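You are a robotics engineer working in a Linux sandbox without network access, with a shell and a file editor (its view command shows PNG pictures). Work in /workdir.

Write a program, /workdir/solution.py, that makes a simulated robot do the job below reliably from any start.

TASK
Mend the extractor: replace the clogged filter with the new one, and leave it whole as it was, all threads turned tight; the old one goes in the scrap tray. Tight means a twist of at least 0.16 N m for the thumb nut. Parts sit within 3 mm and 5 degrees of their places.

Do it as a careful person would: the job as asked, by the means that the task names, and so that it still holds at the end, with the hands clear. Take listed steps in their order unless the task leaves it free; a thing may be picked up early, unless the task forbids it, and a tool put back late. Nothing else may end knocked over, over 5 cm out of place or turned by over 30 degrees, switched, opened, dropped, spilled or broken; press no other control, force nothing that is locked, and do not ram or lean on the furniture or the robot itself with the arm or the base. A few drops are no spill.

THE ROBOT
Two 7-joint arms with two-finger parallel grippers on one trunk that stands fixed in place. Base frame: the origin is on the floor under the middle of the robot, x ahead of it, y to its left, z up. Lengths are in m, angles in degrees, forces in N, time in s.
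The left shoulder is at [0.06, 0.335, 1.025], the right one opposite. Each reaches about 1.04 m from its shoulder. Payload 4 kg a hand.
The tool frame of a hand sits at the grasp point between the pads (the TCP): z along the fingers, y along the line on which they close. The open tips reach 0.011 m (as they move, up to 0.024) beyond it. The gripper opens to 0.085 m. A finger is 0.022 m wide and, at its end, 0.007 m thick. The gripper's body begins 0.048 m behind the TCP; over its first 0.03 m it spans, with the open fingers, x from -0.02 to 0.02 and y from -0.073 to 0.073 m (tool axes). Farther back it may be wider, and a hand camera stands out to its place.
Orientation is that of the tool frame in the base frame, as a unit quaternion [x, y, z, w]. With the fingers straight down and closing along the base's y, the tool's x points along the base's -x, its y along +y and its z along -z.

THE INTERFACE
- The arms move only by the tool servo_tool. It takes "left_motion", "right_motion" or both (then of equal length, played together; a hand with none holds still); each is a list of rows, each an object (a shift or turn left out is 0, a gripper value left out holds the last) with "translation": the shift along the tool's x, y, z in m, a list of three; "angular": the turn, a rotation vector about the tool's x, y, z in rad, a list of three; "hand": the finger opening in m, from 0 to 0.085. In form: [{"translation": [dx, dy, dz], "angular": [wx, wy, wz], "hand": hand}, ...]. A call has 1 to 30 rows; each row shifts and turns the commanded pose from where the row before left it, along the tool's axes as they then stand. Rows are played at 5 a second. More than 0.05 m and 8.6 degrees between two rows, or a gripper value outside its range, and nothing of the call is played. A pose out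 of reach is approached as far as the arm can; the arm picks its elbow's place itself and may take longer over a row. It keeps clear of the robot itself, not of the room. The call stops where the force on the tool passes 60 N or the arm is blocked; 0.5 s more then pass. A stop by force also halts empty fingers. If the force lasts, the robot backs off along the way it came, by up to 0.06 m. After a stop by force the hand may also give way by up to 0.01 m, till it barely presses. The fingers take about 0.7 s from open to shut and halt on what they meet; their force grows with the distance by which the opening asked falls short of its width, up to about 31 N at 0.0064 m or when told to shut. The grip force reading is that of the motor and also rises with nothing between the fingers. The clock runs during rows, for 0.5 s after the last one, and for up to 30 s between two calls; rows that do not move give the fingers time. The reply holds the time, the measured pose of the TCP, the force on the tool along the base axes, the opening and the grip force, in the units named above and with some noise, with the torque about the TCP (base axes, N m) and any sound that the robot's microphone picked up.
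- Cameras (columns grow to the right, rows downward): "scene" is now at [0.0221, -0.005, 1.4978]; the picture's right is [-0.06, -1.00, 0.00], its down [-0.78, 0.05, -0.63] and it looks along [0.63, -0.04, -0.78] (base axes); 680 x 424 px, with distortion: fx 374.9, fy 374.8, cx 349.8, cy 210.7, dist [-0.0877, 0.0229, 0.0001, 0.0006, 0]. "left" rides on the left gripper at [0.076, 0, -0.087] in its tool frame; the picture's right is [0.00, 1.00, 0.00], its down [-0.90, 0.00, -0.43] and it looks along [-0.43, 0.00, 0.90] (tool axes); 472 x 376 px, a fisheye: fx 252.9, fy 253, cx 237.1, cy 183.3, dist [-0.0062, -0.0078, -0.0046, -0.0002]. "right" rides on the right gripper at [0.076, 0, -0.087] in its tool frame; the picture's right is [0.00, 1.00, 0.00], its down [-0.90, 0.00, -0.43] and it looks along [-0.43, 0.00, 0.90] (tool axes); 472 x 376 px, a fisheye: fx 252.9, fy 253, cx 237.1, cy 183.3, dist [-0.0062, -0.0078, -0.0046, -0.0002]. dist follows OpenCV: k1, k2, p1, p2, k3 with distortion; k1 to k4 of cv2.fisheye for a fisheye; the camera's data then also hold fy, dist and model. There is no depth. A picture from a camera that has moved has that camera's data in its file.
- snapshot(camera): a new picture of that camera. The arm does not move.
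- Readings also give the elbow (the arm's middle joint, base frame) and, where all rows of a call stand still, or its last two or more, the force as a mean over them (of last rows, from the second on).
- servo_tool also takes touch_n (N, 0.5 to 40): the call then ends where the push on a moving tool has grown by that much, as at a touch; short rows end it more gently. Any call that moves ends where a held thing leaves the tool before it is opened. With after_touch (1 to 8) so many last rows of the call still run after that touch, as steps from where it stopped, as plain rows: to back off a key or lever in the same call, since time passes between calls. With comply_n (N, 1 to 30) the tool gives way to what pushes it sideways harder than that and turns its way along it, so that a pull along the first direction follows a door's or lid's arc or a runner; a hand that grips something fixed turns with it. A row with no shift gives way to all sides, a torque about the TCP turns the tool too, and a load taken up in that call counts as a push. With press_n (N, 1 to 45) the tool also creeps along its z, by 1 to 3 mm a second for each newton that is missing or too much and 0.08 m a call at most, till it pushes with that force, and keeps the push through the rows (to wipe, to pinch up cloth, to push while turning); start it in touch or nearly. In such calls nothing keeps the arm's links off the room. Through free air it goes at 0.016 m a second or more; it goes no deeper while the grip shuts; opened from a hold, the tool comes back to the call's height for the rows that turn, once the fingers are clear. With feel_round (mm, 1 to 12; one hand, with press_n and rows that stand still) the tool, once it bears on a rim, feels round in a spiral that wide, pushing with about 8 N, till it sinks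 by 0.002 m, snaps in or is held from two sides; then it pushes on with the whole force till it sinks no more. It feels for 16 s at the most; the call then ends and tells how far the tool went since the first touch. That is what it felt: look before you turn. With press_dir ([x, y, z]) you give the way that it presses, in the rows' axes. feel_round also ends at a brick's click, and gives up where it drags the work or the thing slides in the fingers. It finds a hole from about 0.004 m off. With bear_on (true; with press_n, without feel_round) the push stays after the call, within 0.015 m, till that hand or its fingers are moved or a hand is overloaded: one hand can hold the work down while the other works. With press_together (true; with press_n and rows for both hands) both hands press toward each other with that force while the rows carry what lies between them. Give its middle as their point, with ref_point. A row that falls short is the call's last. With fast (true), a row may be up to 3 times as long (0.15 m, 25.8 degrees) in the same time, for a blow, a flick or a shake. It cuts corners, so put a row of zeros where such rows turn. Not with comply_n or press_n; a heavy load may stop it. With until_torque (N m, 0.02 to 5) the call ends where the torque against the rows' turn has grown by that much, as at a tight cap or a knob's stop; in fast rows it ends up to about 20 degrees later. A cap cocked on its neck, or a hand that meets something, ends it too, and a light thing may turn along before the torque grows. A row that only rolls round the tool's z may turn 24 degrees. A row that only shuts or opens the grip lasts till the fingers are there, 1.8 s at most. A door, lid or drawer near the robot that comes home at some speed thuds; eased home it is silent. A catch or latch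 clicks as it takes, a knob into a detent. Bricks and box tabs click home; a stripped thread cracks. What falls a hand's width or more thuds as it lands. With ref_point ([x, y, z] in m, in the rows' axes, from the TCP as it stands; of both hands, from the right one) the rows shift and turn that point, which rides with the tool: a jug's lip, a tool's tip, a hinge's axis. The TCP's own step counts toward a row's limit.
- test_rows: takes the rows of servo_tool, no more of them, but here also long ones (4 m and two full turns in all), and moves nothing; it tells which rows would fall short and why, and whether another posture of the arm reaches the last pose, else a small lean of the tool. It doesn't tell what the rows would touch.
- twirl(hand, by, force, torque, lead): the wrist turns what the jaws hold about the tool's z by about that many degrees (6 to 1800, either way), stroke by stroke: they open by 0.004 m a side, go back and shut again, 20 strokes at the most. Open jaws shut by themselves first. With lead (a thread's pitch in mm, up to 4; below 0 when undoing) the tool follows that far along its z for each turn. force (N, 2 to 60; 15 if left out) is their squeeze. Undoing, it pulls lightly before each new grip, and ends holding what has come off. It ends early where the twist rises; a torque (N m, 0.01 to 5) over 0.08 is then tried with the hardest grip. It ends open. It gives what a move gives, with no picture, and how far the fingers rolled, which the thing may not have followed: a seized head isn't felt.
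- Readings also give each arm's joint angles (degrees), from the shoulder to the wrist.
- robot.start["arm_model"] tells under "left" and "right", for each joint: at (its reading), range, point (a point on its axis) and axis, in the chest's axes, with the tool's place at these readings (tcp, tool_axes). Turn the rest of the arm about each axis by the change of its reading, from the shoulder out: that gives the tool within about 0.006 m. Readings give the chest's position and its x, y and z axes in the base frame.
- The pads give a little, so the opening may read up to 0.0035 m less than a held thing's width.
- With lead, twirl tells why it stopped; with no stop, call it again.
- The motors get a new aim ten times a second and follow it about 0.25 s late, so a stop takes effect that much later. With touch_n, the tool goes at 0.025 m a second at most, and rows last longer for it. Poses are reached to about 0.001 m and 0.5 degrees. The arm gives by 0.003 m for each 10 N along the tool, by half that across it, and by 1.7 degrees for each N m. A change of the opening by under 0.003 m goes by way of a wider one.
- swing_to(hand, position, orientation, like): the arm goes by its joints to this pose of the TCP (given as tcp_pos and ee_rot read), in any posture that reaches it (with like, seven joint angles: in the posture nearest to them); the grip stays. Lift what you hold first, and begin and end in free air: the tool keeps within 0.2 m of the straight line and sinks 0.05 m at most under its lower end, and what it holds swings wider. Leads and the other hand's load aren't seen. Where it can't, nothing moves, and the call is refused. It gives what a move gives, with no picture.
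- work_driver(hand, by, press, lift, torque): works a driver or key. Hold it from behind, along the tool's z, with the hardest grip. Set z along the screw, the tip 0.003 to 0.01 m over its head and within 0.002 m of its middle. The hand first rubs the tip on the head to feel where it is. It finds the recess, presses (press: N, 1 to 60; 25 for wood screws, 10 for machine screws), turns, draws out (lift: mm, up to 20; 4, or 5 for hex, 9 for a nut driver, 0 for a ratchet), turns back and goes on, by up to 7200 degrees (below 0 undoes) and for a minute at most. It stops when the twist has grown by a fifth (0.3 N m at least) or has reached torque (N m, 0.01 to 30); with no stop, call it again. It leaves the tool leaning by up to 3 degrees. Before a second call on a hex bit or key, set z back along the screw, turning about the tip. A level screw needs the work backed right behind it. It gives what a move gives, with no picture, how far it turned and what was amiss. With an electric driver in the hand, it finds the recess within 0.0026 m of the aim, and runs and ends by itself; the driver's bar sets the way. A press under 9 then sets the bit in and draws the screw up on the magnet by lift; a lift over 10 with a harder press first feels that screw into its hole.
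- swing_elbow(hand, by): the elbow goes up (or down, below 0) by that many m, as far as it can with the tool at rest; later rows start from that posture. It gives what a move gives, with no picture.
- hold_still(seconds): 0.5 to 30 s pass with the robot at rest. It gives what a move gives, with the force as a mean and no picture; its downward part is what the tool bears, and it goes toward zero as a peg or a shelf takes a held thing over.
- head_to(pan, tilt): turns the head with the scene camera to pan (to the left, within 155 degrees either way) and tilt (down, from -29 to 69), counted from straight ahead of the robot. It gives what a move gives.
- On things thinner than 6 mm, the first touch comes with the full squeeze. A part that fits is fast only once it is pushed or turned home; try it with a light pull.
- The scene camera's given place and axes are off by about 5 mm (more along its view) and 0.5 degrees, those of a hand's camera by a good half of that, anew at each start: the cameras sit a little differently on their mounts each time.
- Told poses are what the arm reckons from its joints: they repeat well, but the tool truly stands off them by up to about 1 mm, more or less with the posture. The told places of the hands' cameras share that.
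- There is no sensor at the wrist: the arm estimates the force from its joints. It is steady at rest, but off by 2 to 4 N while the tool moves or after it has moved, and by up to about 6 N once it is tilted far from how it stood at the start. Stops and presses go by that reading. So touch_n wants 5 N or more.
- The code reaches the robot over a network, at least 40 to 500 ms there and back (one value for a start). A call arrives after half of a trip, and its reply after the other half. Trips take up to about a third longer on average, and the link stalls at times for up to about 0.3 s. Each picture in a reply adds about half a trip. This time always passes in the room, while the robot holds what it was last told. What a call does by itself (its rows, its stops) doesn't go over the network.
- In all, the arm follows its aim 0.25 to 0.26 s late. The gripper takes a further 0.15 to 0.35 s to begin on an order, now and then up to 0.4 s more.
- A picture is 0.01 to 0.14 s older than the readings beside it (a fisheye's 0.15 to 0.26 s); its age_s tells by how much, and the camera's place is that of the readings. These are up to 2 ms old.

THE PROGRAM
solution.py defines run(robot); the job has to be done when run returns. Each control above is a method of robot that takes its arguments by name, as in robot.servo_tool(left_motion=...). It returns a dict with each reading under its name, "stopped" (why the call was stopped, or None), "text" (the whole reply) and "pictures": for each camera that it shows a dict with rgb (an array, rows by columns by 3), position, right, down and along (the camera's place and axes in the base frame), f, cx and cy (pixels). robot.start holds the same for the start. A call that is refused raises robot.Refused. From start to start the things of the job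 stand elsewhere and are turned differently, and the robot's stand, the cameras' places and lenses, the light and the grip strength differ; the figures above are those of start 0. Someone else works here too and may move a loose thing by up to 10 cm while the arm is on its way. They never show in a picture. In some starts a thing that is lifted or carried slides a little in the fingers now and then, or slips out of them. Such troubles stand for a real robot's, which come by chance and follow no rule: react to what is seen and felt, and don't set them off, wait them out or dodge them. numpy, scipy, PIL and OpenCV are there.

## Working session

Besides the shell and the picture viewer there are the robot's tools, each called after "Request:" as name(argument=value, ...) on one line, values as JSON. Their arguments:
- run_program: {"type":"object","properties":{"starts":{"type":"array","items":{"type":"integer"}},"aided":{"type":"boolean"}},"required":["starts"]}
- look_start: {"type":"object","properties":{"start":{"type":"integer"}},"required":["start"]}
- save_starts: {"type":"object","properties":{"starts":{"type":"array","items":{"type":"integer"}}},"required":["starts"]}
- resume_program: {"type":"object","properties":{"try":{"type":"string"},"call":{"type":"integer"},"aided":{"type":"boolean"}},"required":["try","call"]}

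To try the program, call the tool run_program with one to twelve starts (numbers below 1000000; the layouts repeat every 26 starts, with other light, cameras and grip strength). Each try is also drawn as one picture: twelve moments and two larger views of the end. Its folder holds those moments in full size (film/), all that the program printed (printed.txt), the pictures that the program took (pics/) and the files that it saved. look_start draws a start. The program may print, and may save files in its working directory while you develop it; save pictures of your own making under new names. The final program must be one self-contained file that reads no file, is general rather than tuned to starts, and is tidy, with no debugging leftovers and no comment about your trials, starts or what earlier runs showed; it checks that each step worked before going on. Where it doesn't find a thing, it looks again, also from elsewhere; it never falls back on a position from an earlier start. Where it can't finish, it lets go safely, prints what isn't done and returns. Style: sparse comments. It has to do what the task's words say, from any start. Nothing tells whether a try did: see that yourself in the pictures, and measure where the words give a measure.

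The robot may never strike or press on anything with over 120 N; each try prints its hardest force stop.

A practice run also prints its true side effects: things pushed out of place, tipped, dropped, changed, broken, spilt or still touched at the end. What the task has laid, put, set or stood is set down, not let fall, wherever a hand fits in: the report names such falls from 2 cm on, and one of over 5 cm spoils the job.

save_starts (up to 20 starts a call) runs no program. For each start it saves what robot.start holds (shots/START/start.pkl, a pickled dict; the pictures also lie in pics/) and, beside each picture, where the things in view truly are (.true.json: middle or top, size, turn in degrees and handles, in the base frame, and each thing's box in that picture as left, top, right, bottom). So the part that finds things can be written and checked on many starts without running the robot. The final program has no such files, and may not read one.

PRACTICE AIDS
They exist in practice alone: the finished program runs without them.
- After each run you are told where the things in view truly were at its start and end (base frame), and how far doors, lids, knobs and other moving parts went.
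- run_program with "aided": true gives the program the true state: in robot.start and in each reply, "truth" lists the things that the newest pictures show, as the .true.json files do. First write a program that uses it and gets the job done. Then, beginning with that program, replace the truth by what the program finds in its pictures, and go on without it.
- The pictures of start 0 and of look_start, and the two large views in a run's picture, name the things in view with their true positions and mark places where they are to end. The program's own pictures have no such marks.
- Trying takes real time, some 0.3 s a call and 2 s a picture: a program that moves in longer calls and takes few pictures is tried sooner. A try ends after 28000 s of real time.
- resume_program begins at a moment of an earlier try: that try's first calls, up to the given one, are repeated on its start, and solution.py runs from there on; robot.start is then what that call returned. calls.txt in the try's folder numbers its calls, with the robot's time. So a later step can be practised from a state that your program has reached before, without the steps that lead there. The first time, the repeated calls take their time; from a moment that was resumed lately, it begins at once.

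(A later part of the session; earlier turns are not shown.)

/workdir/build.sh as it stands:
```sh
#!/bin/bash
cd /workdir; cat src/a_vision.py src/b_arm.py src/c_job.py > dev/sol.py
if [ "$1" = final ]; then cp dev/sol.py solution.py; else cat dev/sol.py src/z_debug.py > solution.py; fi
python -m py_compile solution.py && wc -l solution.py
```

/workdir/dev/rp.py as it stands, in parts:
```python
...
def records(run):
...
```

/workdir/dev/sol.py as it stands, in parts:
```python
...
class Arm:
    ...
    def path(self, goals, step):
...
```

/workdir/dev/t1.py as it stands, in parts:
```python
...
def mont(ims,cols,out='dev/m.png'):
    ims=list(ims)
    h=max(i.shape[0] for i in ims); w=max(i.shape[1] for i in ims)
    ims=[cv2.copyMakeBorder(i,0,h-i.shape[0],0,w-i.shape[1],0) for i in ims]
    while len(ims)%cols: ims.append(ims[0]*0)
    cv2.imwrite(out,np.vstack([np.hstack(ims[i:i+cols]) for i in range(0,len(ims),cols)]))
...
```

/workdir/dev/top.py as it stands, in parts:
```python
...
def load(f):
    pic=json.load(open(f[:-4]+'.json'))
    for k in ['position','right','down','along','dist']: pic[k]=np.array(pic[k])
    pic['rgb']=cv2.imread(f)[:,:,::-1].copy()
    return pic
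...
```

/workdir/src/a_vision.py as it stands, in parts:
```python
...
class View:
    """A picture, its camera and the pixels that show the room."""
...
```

```bash
cd /workdir && sed -n 160,330p runs/013_start3/log.txt | grep -v '  hold_' | cut -c1-210
```

```text
 450.9 #170 locate left clogged filter
 452.7 #171     servo l 3  [639.8, 216.7, 875.8] q3,7 -28.4 74.1 f [-2.4, 0.6, 1.1] tz 0.06 gap 0.0853  
 453.6 #173   sight clogged filter [639.0, 182.9, 756.4] y97.5 t0.0 ['0.82/1.00'] others ['0.97', '0.56'] 8 ERR [-1.0, -0.1, 0.4] true yaw -82.0 tilt 0
 453.6 #173 locate left scrap tray
 456.2 #174     servo l 2  [650.8, 215.1, 876.3] q3,7 -28.2 74.4 f [-1.2, -0.3, 2.0] tz 0.03 gap 0.0853  
 457.1 #176   sight scrap tray [650.4, 185.7, 769.6] y7.5 t0.0 ['0.95/0.94'] others ['0.63', '0.60'] 6 ERR [-0.6, -0.3, -0.4] true yaw -82.0 tilt 0
 457.1 #176 locate right new filter
 460.7 #177     servo l 11  [419.0, 398.9, 1001.5] q3,7 -29.7 94.0 f [0.5, -1.3, -0.7] tz -0.01 gap 0.0853  
 463.4 #178     servo r 10  [615.0, -240.6, 876.1] q3,7 -24.5 78.4 f [-0.1, 0.9, -0.8] tz 0.08 gap 0.0853  
 464.4 #180   sight new filter [611.4, -205.4, 752.0] y24.1 t0.0 ['0.88/1.00'] others ['1.00', '0.61'] 8 ERR [0.4, 0.6, 0.0] true yaw 24.0 tilt 0
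 464.4 #180 pick right new filter [697.5, -5.1, 804.5] y89.7 t0.0
 468.6 #181     servo r 14  [611.6, -204.9, 774.3] q3,7 -3.3 12.1 f [-0.4, 0.3, 0.4] tz -0.15 gap 0.0304  
 469.6 #183   sight new filter [611.3, -206.3, 752.3] y23.9 t0.0 ['0.68/0.77'] others ['0.96', '0.58'] 8 ERR [0.3, -0.3, 0.3] true yaw 24.0 tilt 0
 471.4 #184     servo r 2  [611.3, -206.2, 773.1] q3,7 -2.8 11.4 f [-0.6, 0.2, 0.3] tz -0.04 gap 0.0304  
 474.0 #185     servo r 9 {'touch_n': 7} [611.9, -206.2, 755.3] q3,7 -2.7 11.4 f [-0.6, 0.4, 0.7] tz 0.05 gap 0.0304  
 475.5 #186     servo r 1  [612.0, -206.2, 755.5] q3,7 -2.7 11.4 f [-0.4, 0.1, 1.2] tz -0.01 gap 0.008  
 475.5 #186 take_up right new filter
 478.0 #187     servo r 9 {'touch_n': 12} [611.5, -206.1, 785.6] q3,7 -2.9 11.3 f [-0.7, -1.4, -1.5] tz -0.21 gap 0.008  
 479.9 #188     servo r 6  [611.1, -206.4, 876.3] q3,7 -3.2 11.2 f [1.7, -1.2, -1.5] tz -0.04 gap 0.008  
 480.9 #190   hold new filter change [0.0, 0.5, 0.0] [-0.0, 0.1, 0.2] 0.70 21 [610.5, -207.0, 872.8] y23.7 t0.1 ERR [0.5, -1.0, -0.2] true yaw 24.0 tilt 0
 480.9 #190 fit_onto right extractor  
 480.9 #190 locate right extractor
 484.0 #191     servo r 10  [593.6, -4.7, 876.3] q3,7 -21.7 54.0 f [0.4, 1.1, -0.6] tz 0.03 gap 0.008  
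 484.9 #193   sight extractor [698.6, -5.3, 817.1] y89.7 t0.1 ['0.93/0.58'] others ['0.72', '0.65'] 6 ERR [0.6, -0.3, -0.9] true yaw -90.0 tilt 0
 488.7 #194     servo r 9  [698.7, -5.0, 842.5] q3,7 -19.6 61.8 f [-0.9, -1.5, -0.5] tz 0.02 gap 0.008  
 489.7 #196   hold new filter change [2.2, 0.1, 0.3] [0.0, 0.2, 0.0] 0.87 1 [698.8, -3.1, 839.0] y90.0 t0.2 ERR [0.8, 0.9, 0.0] true yaw 90.0 tilt 0
 489.7 #196   sight extractor None [] others ['0.81', '0.58'] 6 
 491.8 #197     servo r 2  [698.2, -6.7, 840.9] q3,7 -19.6 61.6 f [1.0, -1.0, 0.7] tz 0.06 gap 0.008  
 493.1 #198     servo r 3  [698.6, -7.7, 837.9] q3,7 -19.3 61.8 f [0.6, -1.1, 0.9] tz 0.07 gap 0.008  
 494.5 #199     servo r 3  [698.5, -6.2, 838.1] q3,7 -19.5 61.4 f [-0.1, -1.2, -1.5] tz 0.14 gap 0.008  
 495.8 #200     servo r 3  [697.7, -6.7, 839.2] q3,7 -19.5 61.6 f [0.1, -1.3, -2.0] tz 0.1 gap 0.008  
 496.7 #202   hold new filter change [2.3, 0.5, -1.6] [-0.0, 0.2, -0.2] 0.85 1 [698.6, -2.9, 837.9] y89.7 t0.4 ERR [1.6, 3.1, 1.9] true yaw 90.0 tilt 0
 496.7 #202   sight extractor None [] others ['0.82', '0.55'] 6 
 498.9 #203     servo r 2  [697.9, -9.0, 838.1] q3,7 -19.5 61.5 f [1.4, -0.1, -0.2] tz 0.01 gap 0.008  
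 500.2 #204     servo r 3  [698.0, -9.7, 836.8] q3,7 -19.3 61.6 f [-0.7, 0.6, -0.8] tz -0.05 gap 0.008  
 501.5 #205     servo r 3  [697.5, -8.5, 836.1] q3,7 -19.2 61.3 f [0.6, 2.2, -1.8] tz -0.05 gap 0.008  
 502.4 #207   hold new filter change [2.0, -0.1, -2.4] [0.0, 0.6, -0.1] 0.84 1 [698.3, -3.1, 837.4] y89.8 t0.4 ERR [1.3, 4.9, 4.4] true yaw 90.0 tilt 1
 502.4 #207   sight extractor None [] others ['0.87', '0.54'] 6 
 504.6 #208     servo r 2  [697.5, -10.3, 836.1] q3,7 -19.2 61.4 f [0.9, 2.1, -1.4] tz -0.1 gap 0.008  
 505.9 #209     servo r 3  [697.8, -10.7, 834.1] q3,7 -19.0 61.5 f [0.9, 0.1, -1.1] tz -0.01 gap 0.008  
 507.2 #210     servo r 3  [697.8, -11.4, 833.8] q3,7 -19.2 61.4 f [-0.1, 2.0, 0.0] tz 0.0 gap 0.008  
 508.6 #211     servo r 3  [697.6, -10.6, 834.1] q3,7 -19.0 61.5 f [-1.3, -0.8, -0.8] tz -0.1 gap 0.008  
 510.2 #212     servo r 16 {'touch_n': 6} [697.9, -10.7, 831.6] q3,7 -18.7 61.2 f [2.0, -1.3, 0.2] tz 0.04 gap 0.008 stopped in row 5 (right hand): touch 
 513.1 #214     servo r 15 {'touch_n': 6} [697.9, -10.4, 831.5] q3,7 -18.8 61.1 f [1.2, -0.7, 0.1] tz 0.06 gap 0.008 stopped in row 4 (right hand): touch 
 531.7 #216     servo r 10 {'press_n': 8, 'feel_round': 3} [697.5, -14.5, 820.9] q3,7 -15.8 60.7 f [8.6, 6.4, 4.9] tz -0.19 gap 0.008  [('the right tool went since the first touch', [-0.0005, -0.0024, -0.0102])
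 533.3 #217     servo r 4  [692.5, -17.6, 868.8] q3,7 -15.8 62.3 f [0.5, 0.6, 0.9] tz 0.06 gap 0.008  
 534.2 #219   hold new filter change [6.4, 0.1, 6.4] [-0.0, -7.9, 0.4] 0.50 21 [693.2, -5.6, 863.5] y90.5 t13.4 ERR [1.2, 12.4, -2.5] true yaw 90.0 tilt 14
 534.2 #219 locate right extractor
 535.8 #220     servo r 2  [692.6, -17.3, 875.6] q3,7 -15.7 62.5 f [1.5, 2.6, -1.0] tz 0.06 gap 0.008  
 537.7 #221     servo r 5  [595.1, -4.9, 876.9] q3,7 -23.9 58.5 f [1.2, 0.5, -1.9] tz 0.12 gap 0.008  
 538.6 #223   sight extractor [697.7, -5.1, 817.6] y89.9 t0.0 ['0.90/0.46'] others ['0.72', '0.70'] 6 ERR [0.7, -0.1, -0.4] true yaw -90.0 tilt 0
 542.1 #224     servo r 9  [697.9, -18.3, 847.5] q3,7 -22.3 65.3 f [-3.2, 0.1, 6.7] tz 0.01 gap 0.008  
 543.0 #226   hold new filter change [-1.6, -0.1, -0.0] [0.0, -0.8, -0.2] 0.79 1 [698.6, -6.9, 844.3] y90.0 t1.2 ERR [1.6, 12.1, -0.7] true yaw 90.0 tilt 2
 543.0 #226   sight extractor [619.1, -40.6, 818.9] y90.0 t0.0 ['0.68/0.43'] others ['0.87', '0.49'] 6 ERR [-77.9, -35.6, 0.9] true yaw -90.0 tilt 0
 545.4 #227     servo r 3  [696.7, -18.7, 870.8] q3,7 -22.6 65.4 f [-1.8, -0.7, 1.1] tz -0.15 gap 0.008  
 547.7 #228     servo r 8  [619.2, -52.3, 842.8] q3,7 -24.6 65.0 f [-0.1, -0.7, -0.4] tz 0.06 gap 0.008  
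 549.1 #229     servo r 3  [617.6, -51.8, 839.5] q3,7 -24.5 65.0 f [-1.0, -1.2, -1.2] tz 0.0 gap 0.008  
 550.4 #230     servo r 3  [618.1, -51.8, 840.0] q3,7 -24.5 65.0 f [1.0, -1.0, -0.5] tz -0.03 gap 0.008  
 551.3 #232   hold new filter change [-14.3, -0.2, 8.7] [-0.0, -0.6, -0.1] 0.66 21 [619.0, -51.8, 825.0] y90.0 t0.8 ERR [1.0, 0.2, -12.0] true yaw 90.0 tilt 1
 551.3 #232   sight extractor [697.8, -5.6, 818.3] y90.0 t0.1 ['0.94/0.79'] others ['0.73', '0.70'] 6 ERR [0.8, -0.6, 0.3] true yaw -90.0 tilt 0
 554.0 #233     servo r 3  [619.1, -52.6, 875.1] q3,7 -25.0 64.7 f [0.1, 0.5, -0.2] tz -0.05 gap 0.008  
 556.2 #234     servo r 7  [696.4, -5.3, 854.3] q3,7 -23.2 65.3 f [-2.2, -0.9, -1.6] tz -0.1 gap 0.008  
 557.5 #235     servo r 3  [697.7, -5.7, 851.9] q3,7 -23.2 65.4 f [0.5, -1.2, -0.5] tz 0.09 gap 0.008  
 558.8 #236     servo r 3  [697.2, -5.6, 852.1] q3,7 -23.2 65.3 f [1.5, 0.7, -1.2] tz 0.12 gap 0.008  
 560.1 #237     servo r 3  [697.3, -6.0, 850.1] q3,7 -22.9 65.2 f [-1.4, 1.7, -1.3] tz -0.05 gap 0.008  
 561.0 #239   hold new filter change [1.2, 0.1, 0.4] [-0.0, 0.1, 0.0] 0.77 1 [697.9, -4.7, 835.1] y90.2 t0.3 ERR [0.9, 1.3, -12.9] true yaw 90.0 tilt 0
 561.0 #239   sight extractor [687.0, 10.8, 815.1] y0.1 t0.0 ['0.59/0.54'] others ['0.70', '0.63'] 6 ERR [-10.0, 15.8, -2.9] true yaw -90.0 tilt 0
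 563.4 #240     servo r 3  [697.3, -6.0, 876.8] q3,7 -22.9 64.9 f [-1.4, -1.1, 0.0] tz -0.07 gap 0.008  
 567.4 #241     servo r 16  [685.8, 11.6, 850.2] q3,7 8.5 -32.6 f [-0.5, 0.7, -0.6] tz -0.09 gap 0.008  
 568.7 #242     servo r 3  [686.2, 11.9, 848.9] q3,7 8.2 -32.3 f [-1.0, -0.2, 2.7] tz 0.01 gap 0.008  
 570.0 #243     servo r 3  [684.8, 11.4, 849.1] q3,7 8.4 -32.7 f [-0.5, 1.0, 2.5] tz -0.08 gap 0.008  
 571.4 #244     servo r 3  [685.9, 11.5, 848.8] q3,7 8.3 -32.5 f [1.6, 2.4, 3.8] tz -0.11 gap 0.008  
 573.3 #245     servo r 16 {'touch_n': 6} [686.7, 10.9, 845.9] q3,7 8.3 -32.5 f [0.3, -0.4, 0.6] tz -0.13 gap 0.0084 stopped in row 6 (right hand): touch 
 576.0 #247     servo r 15 {'touch_n': 6} [685.8, 11.4, 846.0] q3,7 8.5 -32.8 f [0.2, 1.1, 2.5] tz -0.14 gap 0.0084 stopped in row 4 (right hand): touch 
 583.1 #249     servo r 10 {'press_n': 8, 'feel_round': 3} [684.5, 15.5, 841.6] q3,7 6.7 -31.2 f [-1.9, 1.3, 1.1] tz -0.02 gap 0.0084 stopped in row 10 (right hand): it sank and bears again, or is held from two
 585.8 #251     servo r 3  [684.8, 15.4, 875.4] q3,7 6.7 -31.0 f [-1.1, -0.1, -0.5] tz -0.21 gap 0.008  
 586.7 #253   hold new filter change [1.5, -1.1, 0.2] [0.0, 0.7, 0.0] 0.75 21 [688.2, 17.0, 860.9] y0.9 t4.5 ERR [4.2, 1.0, -12.1] true yaw 1.0 tilt 5
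 586.7 #253 locate right extractor
 590.5 #254     servo r 13  [583.2, 10.0, 876.4] q3,7 -28.1 56.1 f [-0.2, -1.6, -1.4] tz -0.08 gap 0.008  
 591.4 #256   sight extractor [698.2, -5.5, 817.2] y90.0 t0.1 ['0.90/0.48'] others ['0.72', '0.69'] 6 ERR [1.2, -0.5, -0.8] true yaw -90.0 tilt 0
 594.7 #257     servo r 8  [698.8, -8.1, 855.0] q3,7 -25.8 63.9 f [-0.8, -1.3, 0.1] tz -0.01 gap 0.008  
 595.6 #259   hold new filter change [0.4, 0.5, 0.0] [0.0, -0.1, -0.3] 0.80 1 [698.8, -5.2, 840.0] y90.4 t0.5 ERR [0.8, 3.8, -13.0] true yaw 90.0 tilt 1
 595.6 #259   sight extractor None [] others ['0.68', '0.65'] 6 
 597.8 #260     servo r 2  [698.2, -7.9, 852.0] q3,7 -26.1 64.2 f [-0.1, -0.3, -0.8] tz 0.06 gap 0.008  
 599.1 #261     servo r 3  [698.1, -9.1, 850.0] q3,7 -26.0 63.7 f [0.1, -0.2, -0.7] tz -0.01 gap 0.008  
 600.4 #262     servo r 3  [698.0, -8.8, 850.3] q3,7 -26.0 63.8 f [-1.2, -0.9, -0.2] tz -0.07 gap 0.008  
 601.8 #263     servo r 3  [698.5, -7.9, 849.8] q3,7 -25.6 63.4 f [-0.1, -0.9, 0.1] tz 0.09 gap 0.008  
 605.5 #264     servo r 15 {'touch_n': 6} [698.3, -5.6, 816.0] q3,7 -25.7 64.3 f [-2.1, 2.1, 1.4] tz 0.05 gap 0.008  
 605.5 #264 release right
 606.8 #265     servo r 1  [698.4, -7.8, 815.9] q3,7 -25.8 64.5 f [-0.9, -0.8, 1.9] tz 0.03 gap 0.0208  
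 608.5 #266     servo r 5  [698.7, -7.5, 876.7] q3,7 -25.6 63.7 f [-1.4, 0.7, -0.9] tz -0.09 gap 0.0208  
 608.5 #266 locate right extractor
 610.1 #267     servo r 2  [697.5, -21.0, 875.8] q3,7 -23.3 62.8 f [0.0, -0.2, -0.6] tz 0.0 gap 0.0848  
 611.1 #269   sight extractor [697.4, -5.8, 818.4] y90.1 t0.1 ['0.87/0.88'] others ['0.59', '0.57'] 6 ERR [0.4, -0.8, 0.4] true yaw -90.0 tilt 0
 611.1 #269 locate right new filter
 613.3 #270     servo r 2  [697.6, -24.6, 876.5] q3,7 -23.0 62.9 f [0.9, 0.2, -0.4] tz -0.06 gap 0.0848  
 614.2 #272   sight new filter [697.6, -5.6, 804.4] y90.1 t0.0 [] others [] 2 ERR [0.6, 0.4, 0.4] true yaw 91.0 tilt 0
 614.2 #272 locate right guard
 616.6 #273     servo r 6  [549.9, -72.1, 877.1] q3,7 -26.3 57.8 f [-0.3, 0.2, -1.5] tz -0.08 gap 0.0848  
 617.6 #275   sight guard [550.3, -34.2, 745.0] y89.8 t0.0 ['0.81/1.00'] others ['0.58', '0.57'] 11 ERR [0.3, -0.2, 1.0] true yaw -90.0 tilt 0
 617.6 #275 pick right guard [697.6, -5.6, 822.4] y90.1 t0.0
 621.6 #276     servo r 7  [549.8, -32.9, 774.4] q3,7 -22.3 52.0 f [-0.2, 0.7, -0.2] tz -0.03 gap 0.046  
 622.5 #278   sight guard [551.1, -34.7, 744.7] y89.9 t0.1 ['0.76/0.66'] others ['0.57', '0.56'] 11 ERR [1.1, -0.7, 0.7] true yaw -90.0 tilt 0
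 625.4 #279     servo r 2  [551.3, -35.5, 773.4] q3,7 -22.4 52.3 f [0.0, 0.5, -0.6] tz 0.03 gap 0.046  
 626.7 #280     servo r 3  [550.5, -34.0, 775.0] q3,7 -22.4 52.3 f [-0.1, -0.1, -0.5] tz 0.12 gap 0.046  
 628.0 #281     servo r 3  [551.0, -35.3, 773.1] q3,7 -22.4 52.2 f [-1.7, 0.2, 0.0] tz 0.06 gap 0.046  
 629.4 #282     servo r 3  [551.0, -34.4, 774.6] q3,7 -22.4 52.2 f [-0.1, 0.0, -2.1] tz 0.01 gap 0.046  
 632.5 #283     servo r 12 {'touch_n': 7} [551.3, -34.1, 749.0] q3,7 -21.7 52.0 f [0.2, -0.6, -1.6] tz 0.11 gap 0.046  
 634.5 #284     servo r 1  [551.3, -34.1, 749.3] q3,7 -21.7 52.0 f [-0.2, -0.5, -1.5] tz 0.09 gap 0.0235  
 634.5 #284 take_up right guard
 637.0 #285     servo r 9 {'touch_n': 12} [551.4, -33.9, 779.0] q3,7 -22.6 52.2 f [-1.1, 1.8, -1.1] tz -0.04 gap 0.0235  
 639.0 #286     servo r 6  [551.2, -34.2, 876.1] q3,7 -24.8 53.0 f [-0.5, 0.1, -1.9] tz -0.01 gap 0.0235  
 639.9 #288   hold guard change [-0.6, 0.6, 0.2] [-0.0, 0.2, 0.2] 0.84 1 [551.7, -35.4, 872.0] y89.8 t0.4 ERR [0.7, -0.4, 1.0] true yaw -90.0 tilt 0
 639.9 #288 fit_onto right extractor  
 639.9 #288 locate right extractor
 641.5 #289     servo r 3  [586.5, -5.3, 875.4] q3,7 -23.7 53.1 f [-1.8, -0.2, -1.1] tz -0.05 gap 0.0235  
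 642.4 #291   sight extractor [697.7, -5.7, 817.4] y90.0 t0.0 ['0.96/0.48'] others ['0.82', '0.78'] 6 ERR [0.7, -0.7, -0.6] true yaw -90.0 tilt 0
 645.7 #292     servo r 8  [697.5, -4.7, 853.3] q3,7 -21.5 61.7 f [-0.2, -0.2, -1.3] tz -0.06 gap 0.0235  
 646.6 #294   hold guard change [-0.0, -0.0, 0.1] [0.0, 0.1, -0.1] 0.87 1 [697.7, -5.7, 848.3] y90.2 t0.1 ERR [0.7, -0.7, 0.3] true yaw -90.0 tilt 0
 648.1 #295     servo r 2  [697.8, -4.1, 852.0] q3,7 -21.4 61.2 f [-0.6, -1.0, -1.7] tz -0.02 gap 0.0235  
 649.4 #296     servo r 3  [697.3, -5.2, 849.1] q3,7 -21.5 61.2 f [-0.5, -0.3, -2.1] tz -0.03 gap 0.0235  
 650.7 #297     servo r 3  [697.3, -4.3, 849.0] q3,7 -21.8 61.8 f [-1.0, 0.7, -1.2] tz -0.04 gap 0.0235  
 652.0 #298     servo r 3  [697.4, -3.7, 849.7] q3,7 -21.4 61.2 f [-1.3, 1.3, -0.2] tz -0.03 gap 0.0235  
 655.2 #299     servo r 12 {'touch_n': 6} [697.8, -4.0, 827.5] q3,7 -21.2 61.1 f [-1.4, 0.4, 1.4] tz 0.11 gap 0.0235 stopped in row 12 (right hand): touch 
 656.5 #300 release right
 657.9 #301     servo r 1  [697.7, -4.0, 827.5] q3,7 -21.3 61.1 f [-1.0, 0.5, -1.0] tz 0.13 gap 0.0367  
 659.4 #302     servo r 4  [697.8, -4.2, 876.6] q3,7 -21.1 61.6 f [0.5, 1.5, -0.8] tz -0.03 gap 0.0367  
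 659.4 #302 locate right guard
 661.1 #303     servo r 2  [698.1, -18.5, 876.6] q3,7 -22.7 63.0 f [-1.5, 1.4, -1.1] tz -0.01 gap 0.0853  
 662.0 #305   sight guard [697.9, -4.6, 822.4] y90.0 t0.1 ['0.84/0.90'] others ['0.58', '0.57'] 11 ERR [0.9, 0.4, 0.4] true yaw -90.0 tilt 0
 662.0 #305 locate right thumb nut
 665.7 #306     servo r 6  [718.5, -187.1, 877.5] q3,7 -23.5 75.8 f [-2.9, 0.3, 1.4] tz -0.11 gap 0.0853  
 666.6 #308   sight thumb nut [718.7, -153.7, 758.5] y-0.0 t0.0 ['0.90/1.00'] others ['0.39', '0.39'] 18 ERR [-0.3, 0.3, 0.5] true yaw -15.0 tilt 0
 666.6 #308 pick right thumb nut
 669.1 #309     servo r 7  [719.3, -153.8, 768.5] q3,7 -23.4 75.0 f [-0.8, 0.8, 0.7] tz 0.0 gap 0.0473  
 670.0 #311   sight thumb nut [719.6, -154.4, 758.3] y-0.0 t0.0 ['0.89/1.00'] others ['0.36', '0.36'] 18 ERR [0.6, -0.4, 0.3] true yaw -15.0 tilt 0
 671.6 #312     servo r 2  [719.2, -154.7, 768.7] q3,7 -23.5 75.1 f [-1.0, 1.3, 2.2] tz -0.01 gap 0.0473  
 674.5 #313     servo r 11 {'touch_n': 7} [718.9, -155.4, 745.5] q3,7 -23.2 75.3 f [-1.4, -1.5, -0.2] tz 0.06 gap 0.0473  
 676.5 #314     servo r 1  [719.0, -155.4, 745.7] q3,7 -23.2 75.3 f [-1.8, -1.4, -0.3] tz 0.04 gap 0.0252  
 676.5 #314 take_up right thumb nut
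 678.2 #315     servo r 5 {'touch_n': 7} [719.2, -155.3, 757.7] q3,7 -23.3 75.2 f [-0.8, 0.0, -0.8] tz -0.1 gap 0.0252  
 680.3 #316     servo r 7  [719.3, -155.4, 877.0] q3,7 -24.0 74.5 f [-0.8, 1.3, 1.4] tz 0.07 gap 0.0252  
 681.3 #318   hold thumb nut change [-0.5, -0.1, -0.1] [0.0, 0.1, 0.0] 0.83 1 [719.7, -154.8, 889.4] y0.0 t0.1 ERR [0.7, -0.8, 0.4] true yaw -15.0 tilt 1
 681.3 #318 fit_onto right guard   
 681.3 #318 locate right guard
 683.3 #319     servo r 5  [697.9, -73.0, 876.2] q3,7 -23.4 67.3 f [0.3, 0.2, -0.2] tz 0.02 gap 0.0252  
 684.2 #321   sight guard [698.1, -4.8, 822.9] y89.9 t0.1 ['0.84/0.88'] others ['0.62', '0.59'] 11 ERR [1.1, 0.2, 0.9] true yaw -90.0 tilt 0
 687.2 #322     servo r 2  [696.3, -78.1, 848.9] q3,7 -23.3 67.7 f [-0.5, -0.8, 1.7] tz -0.01 gap 0.0252  
 688.1 #324   hold thumb nut change [0.0, -0.0, -0.0] [0.0, 0.1, 0.0] 0.82 1 [697.2, -77.5, 862.0] y-0.0 t0.4 ERR [1.2, -0.5, 0.0] true yaw -15.0 tilt 1
 688.1 #324   sight guard [698.0, -5.1, 822.8] y89.9 t0.1 ['0.86/0.82'] others ['0.61', '0.50'] 11 ERR [1.0, -0.1, 0.8] true yaw -90.0 tilt 0
 691.0 #325     servo r 2  [697.9, -79.0, 846.8] q3,7 -23.3 67.8 f [0.4, -1.2, 1.5] tz 0.09 gap 0.0252  
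 692.4 #326     servo r 3  [696.8, -78.5, 845.1] q3,7 -23.0 67.6 f [-1.0, -1.0, 1.0] tz -0.01 gap 0.0252  
 693.7 #327     servo r 3  [698.2, -78.9, 845.8] q3,7 -23.2 67.8 f [-1.5, -1.6, 1.5] tz -0.03 gap 0.0252  
 695.0 #328     servo r 3  [696.9, -77.9, 844.4] q3,7 -23.2 67.8 f [-1.6, -0.8, 1.1] tz 0.01 gap 0.0252  
 697.1 #329     servo r 7 {'touch_n': 6} [697.7, -79.7, 833.1] q3,7 -23.2 68.0 f [-1.5, -0.4, 1.5] tz -0.05 gap 0.0252 stopped in row 7 (right hand): touch 
 698.5 #330 release right
 699.8 #331     servo r 1  [697.7, -79.7, 833.1] q3,7 -23.2 68.0 f [-0.8, -0.5, 0.4] tz -0.01 gap 0.038  
 701.3 #332     servo r 4  [697.6, -79.3, 876.5] q3,7 -23.3 67.8 f [-1.2, 0.0, -0.8] tz -0.12 gap 0.038  
 701.3 #332 tighten right thumb nut
 701.3 #332 locate right guard
 703.1 #333     servo r 3  [697.6, -19.7, 876.4] q3,7 -21.4 63.2 f [0.3, -0.4, 0.7] tz -0.04 gap 0.0853  
 704.0 #335   sight guard [697.8, -4.7, 822.6] y89.9 t0.1 ['0.85/0.91'] others ['0.59', '0.57'] 11 ERR [0.8, -0.7, 0.6] true yaw -90.0 tilt 0
 707.5 #336     servo r 5  [698.3, -77.9, 852.0] q3,7 -16.8 63.8 f [-0.4, -0.5, 0.0] tz -0.08 gap 0.038  
 708.4 #338   sight thumb nut [698.0, -78.8, 846.5] y-0.0 t0.0 ['0.90/1.00'] others ['0.45', '0.42'] 18 ERR [1.0, -0.8, 0.5] true yaw -15.0 tilt 0
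 710.1 #339     servo r 3  [697.4, -78.7, 850.8] q3,7 -16.8 63.7 f [-0.7, 0.9, 0.5] tz 0.07 gap 0.038  
 712.4 #340     servo r 8 {'touch_n': 7} [697.5, -78.8, 832.8] q3,7 -16.7 63.4 f [-0.8, 0.8, 0.7] tz 0.07 gap 0.038  
 714.7 #341     servo r 5  [697.8, -78.8, 833.1] q3,7 -45.2 134.5 f [0.5, -0.3, 0.5] tz -0.08 gap 0.038  
 715.6 #343   sight thumb nut [697.6, -78.5, 846.6] y0.0 t0.0 ['0.85/1.00'] others ['0.35', '0.34'] 18 ERR [0.6, -0.5, 0.6] true yaw -15.0 tilt 0
 722.0 #344     servo r 13 {'until_torque': 0.15} [697.2, -78.7, 832.5] q3,7 19.2 -51.4 f [-2.0, 1.8, -2.7] tz -0.07 gap 0.026 stopped in row 11 (right hand): the torque grew by the amount asked 
 723.3 #345     servo r 1  [697.2, -78.7, 832.5] q3,7 19.2 -51.3 f [-1.2, 1.6, -3.0] tz -0.09 gap 0.0389  
 726.1 #346     servo r 7  [696.9, -78.8, 832.3] q3,7 -40.5 56.2 f [0.2, 0.6, -0.3] tz -0.01 gap 0.0389  
```

```bash
cd /workdir && ./build.sh && cat > dev/t20.py <<'E'
import sys; sys.path[:0]=['dev']
from rp import *
ims=[]
for run,ns in (('013_start3',(190,196,219,232)),):
    for n in ns:
        r=[r for r in records(run) if r['n']==n and 'held' in r][0]
        v=View(load(r['file']))
        ims.append(cv2.resize(v.rgb[:,:,::-1].astype('u1'),None,fx=2,fy=2,interpolation=cv2.INTER_CUBIC))
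mont(ims,2)
E
python dev/t20.py
```

```text
1315 solution.py
```

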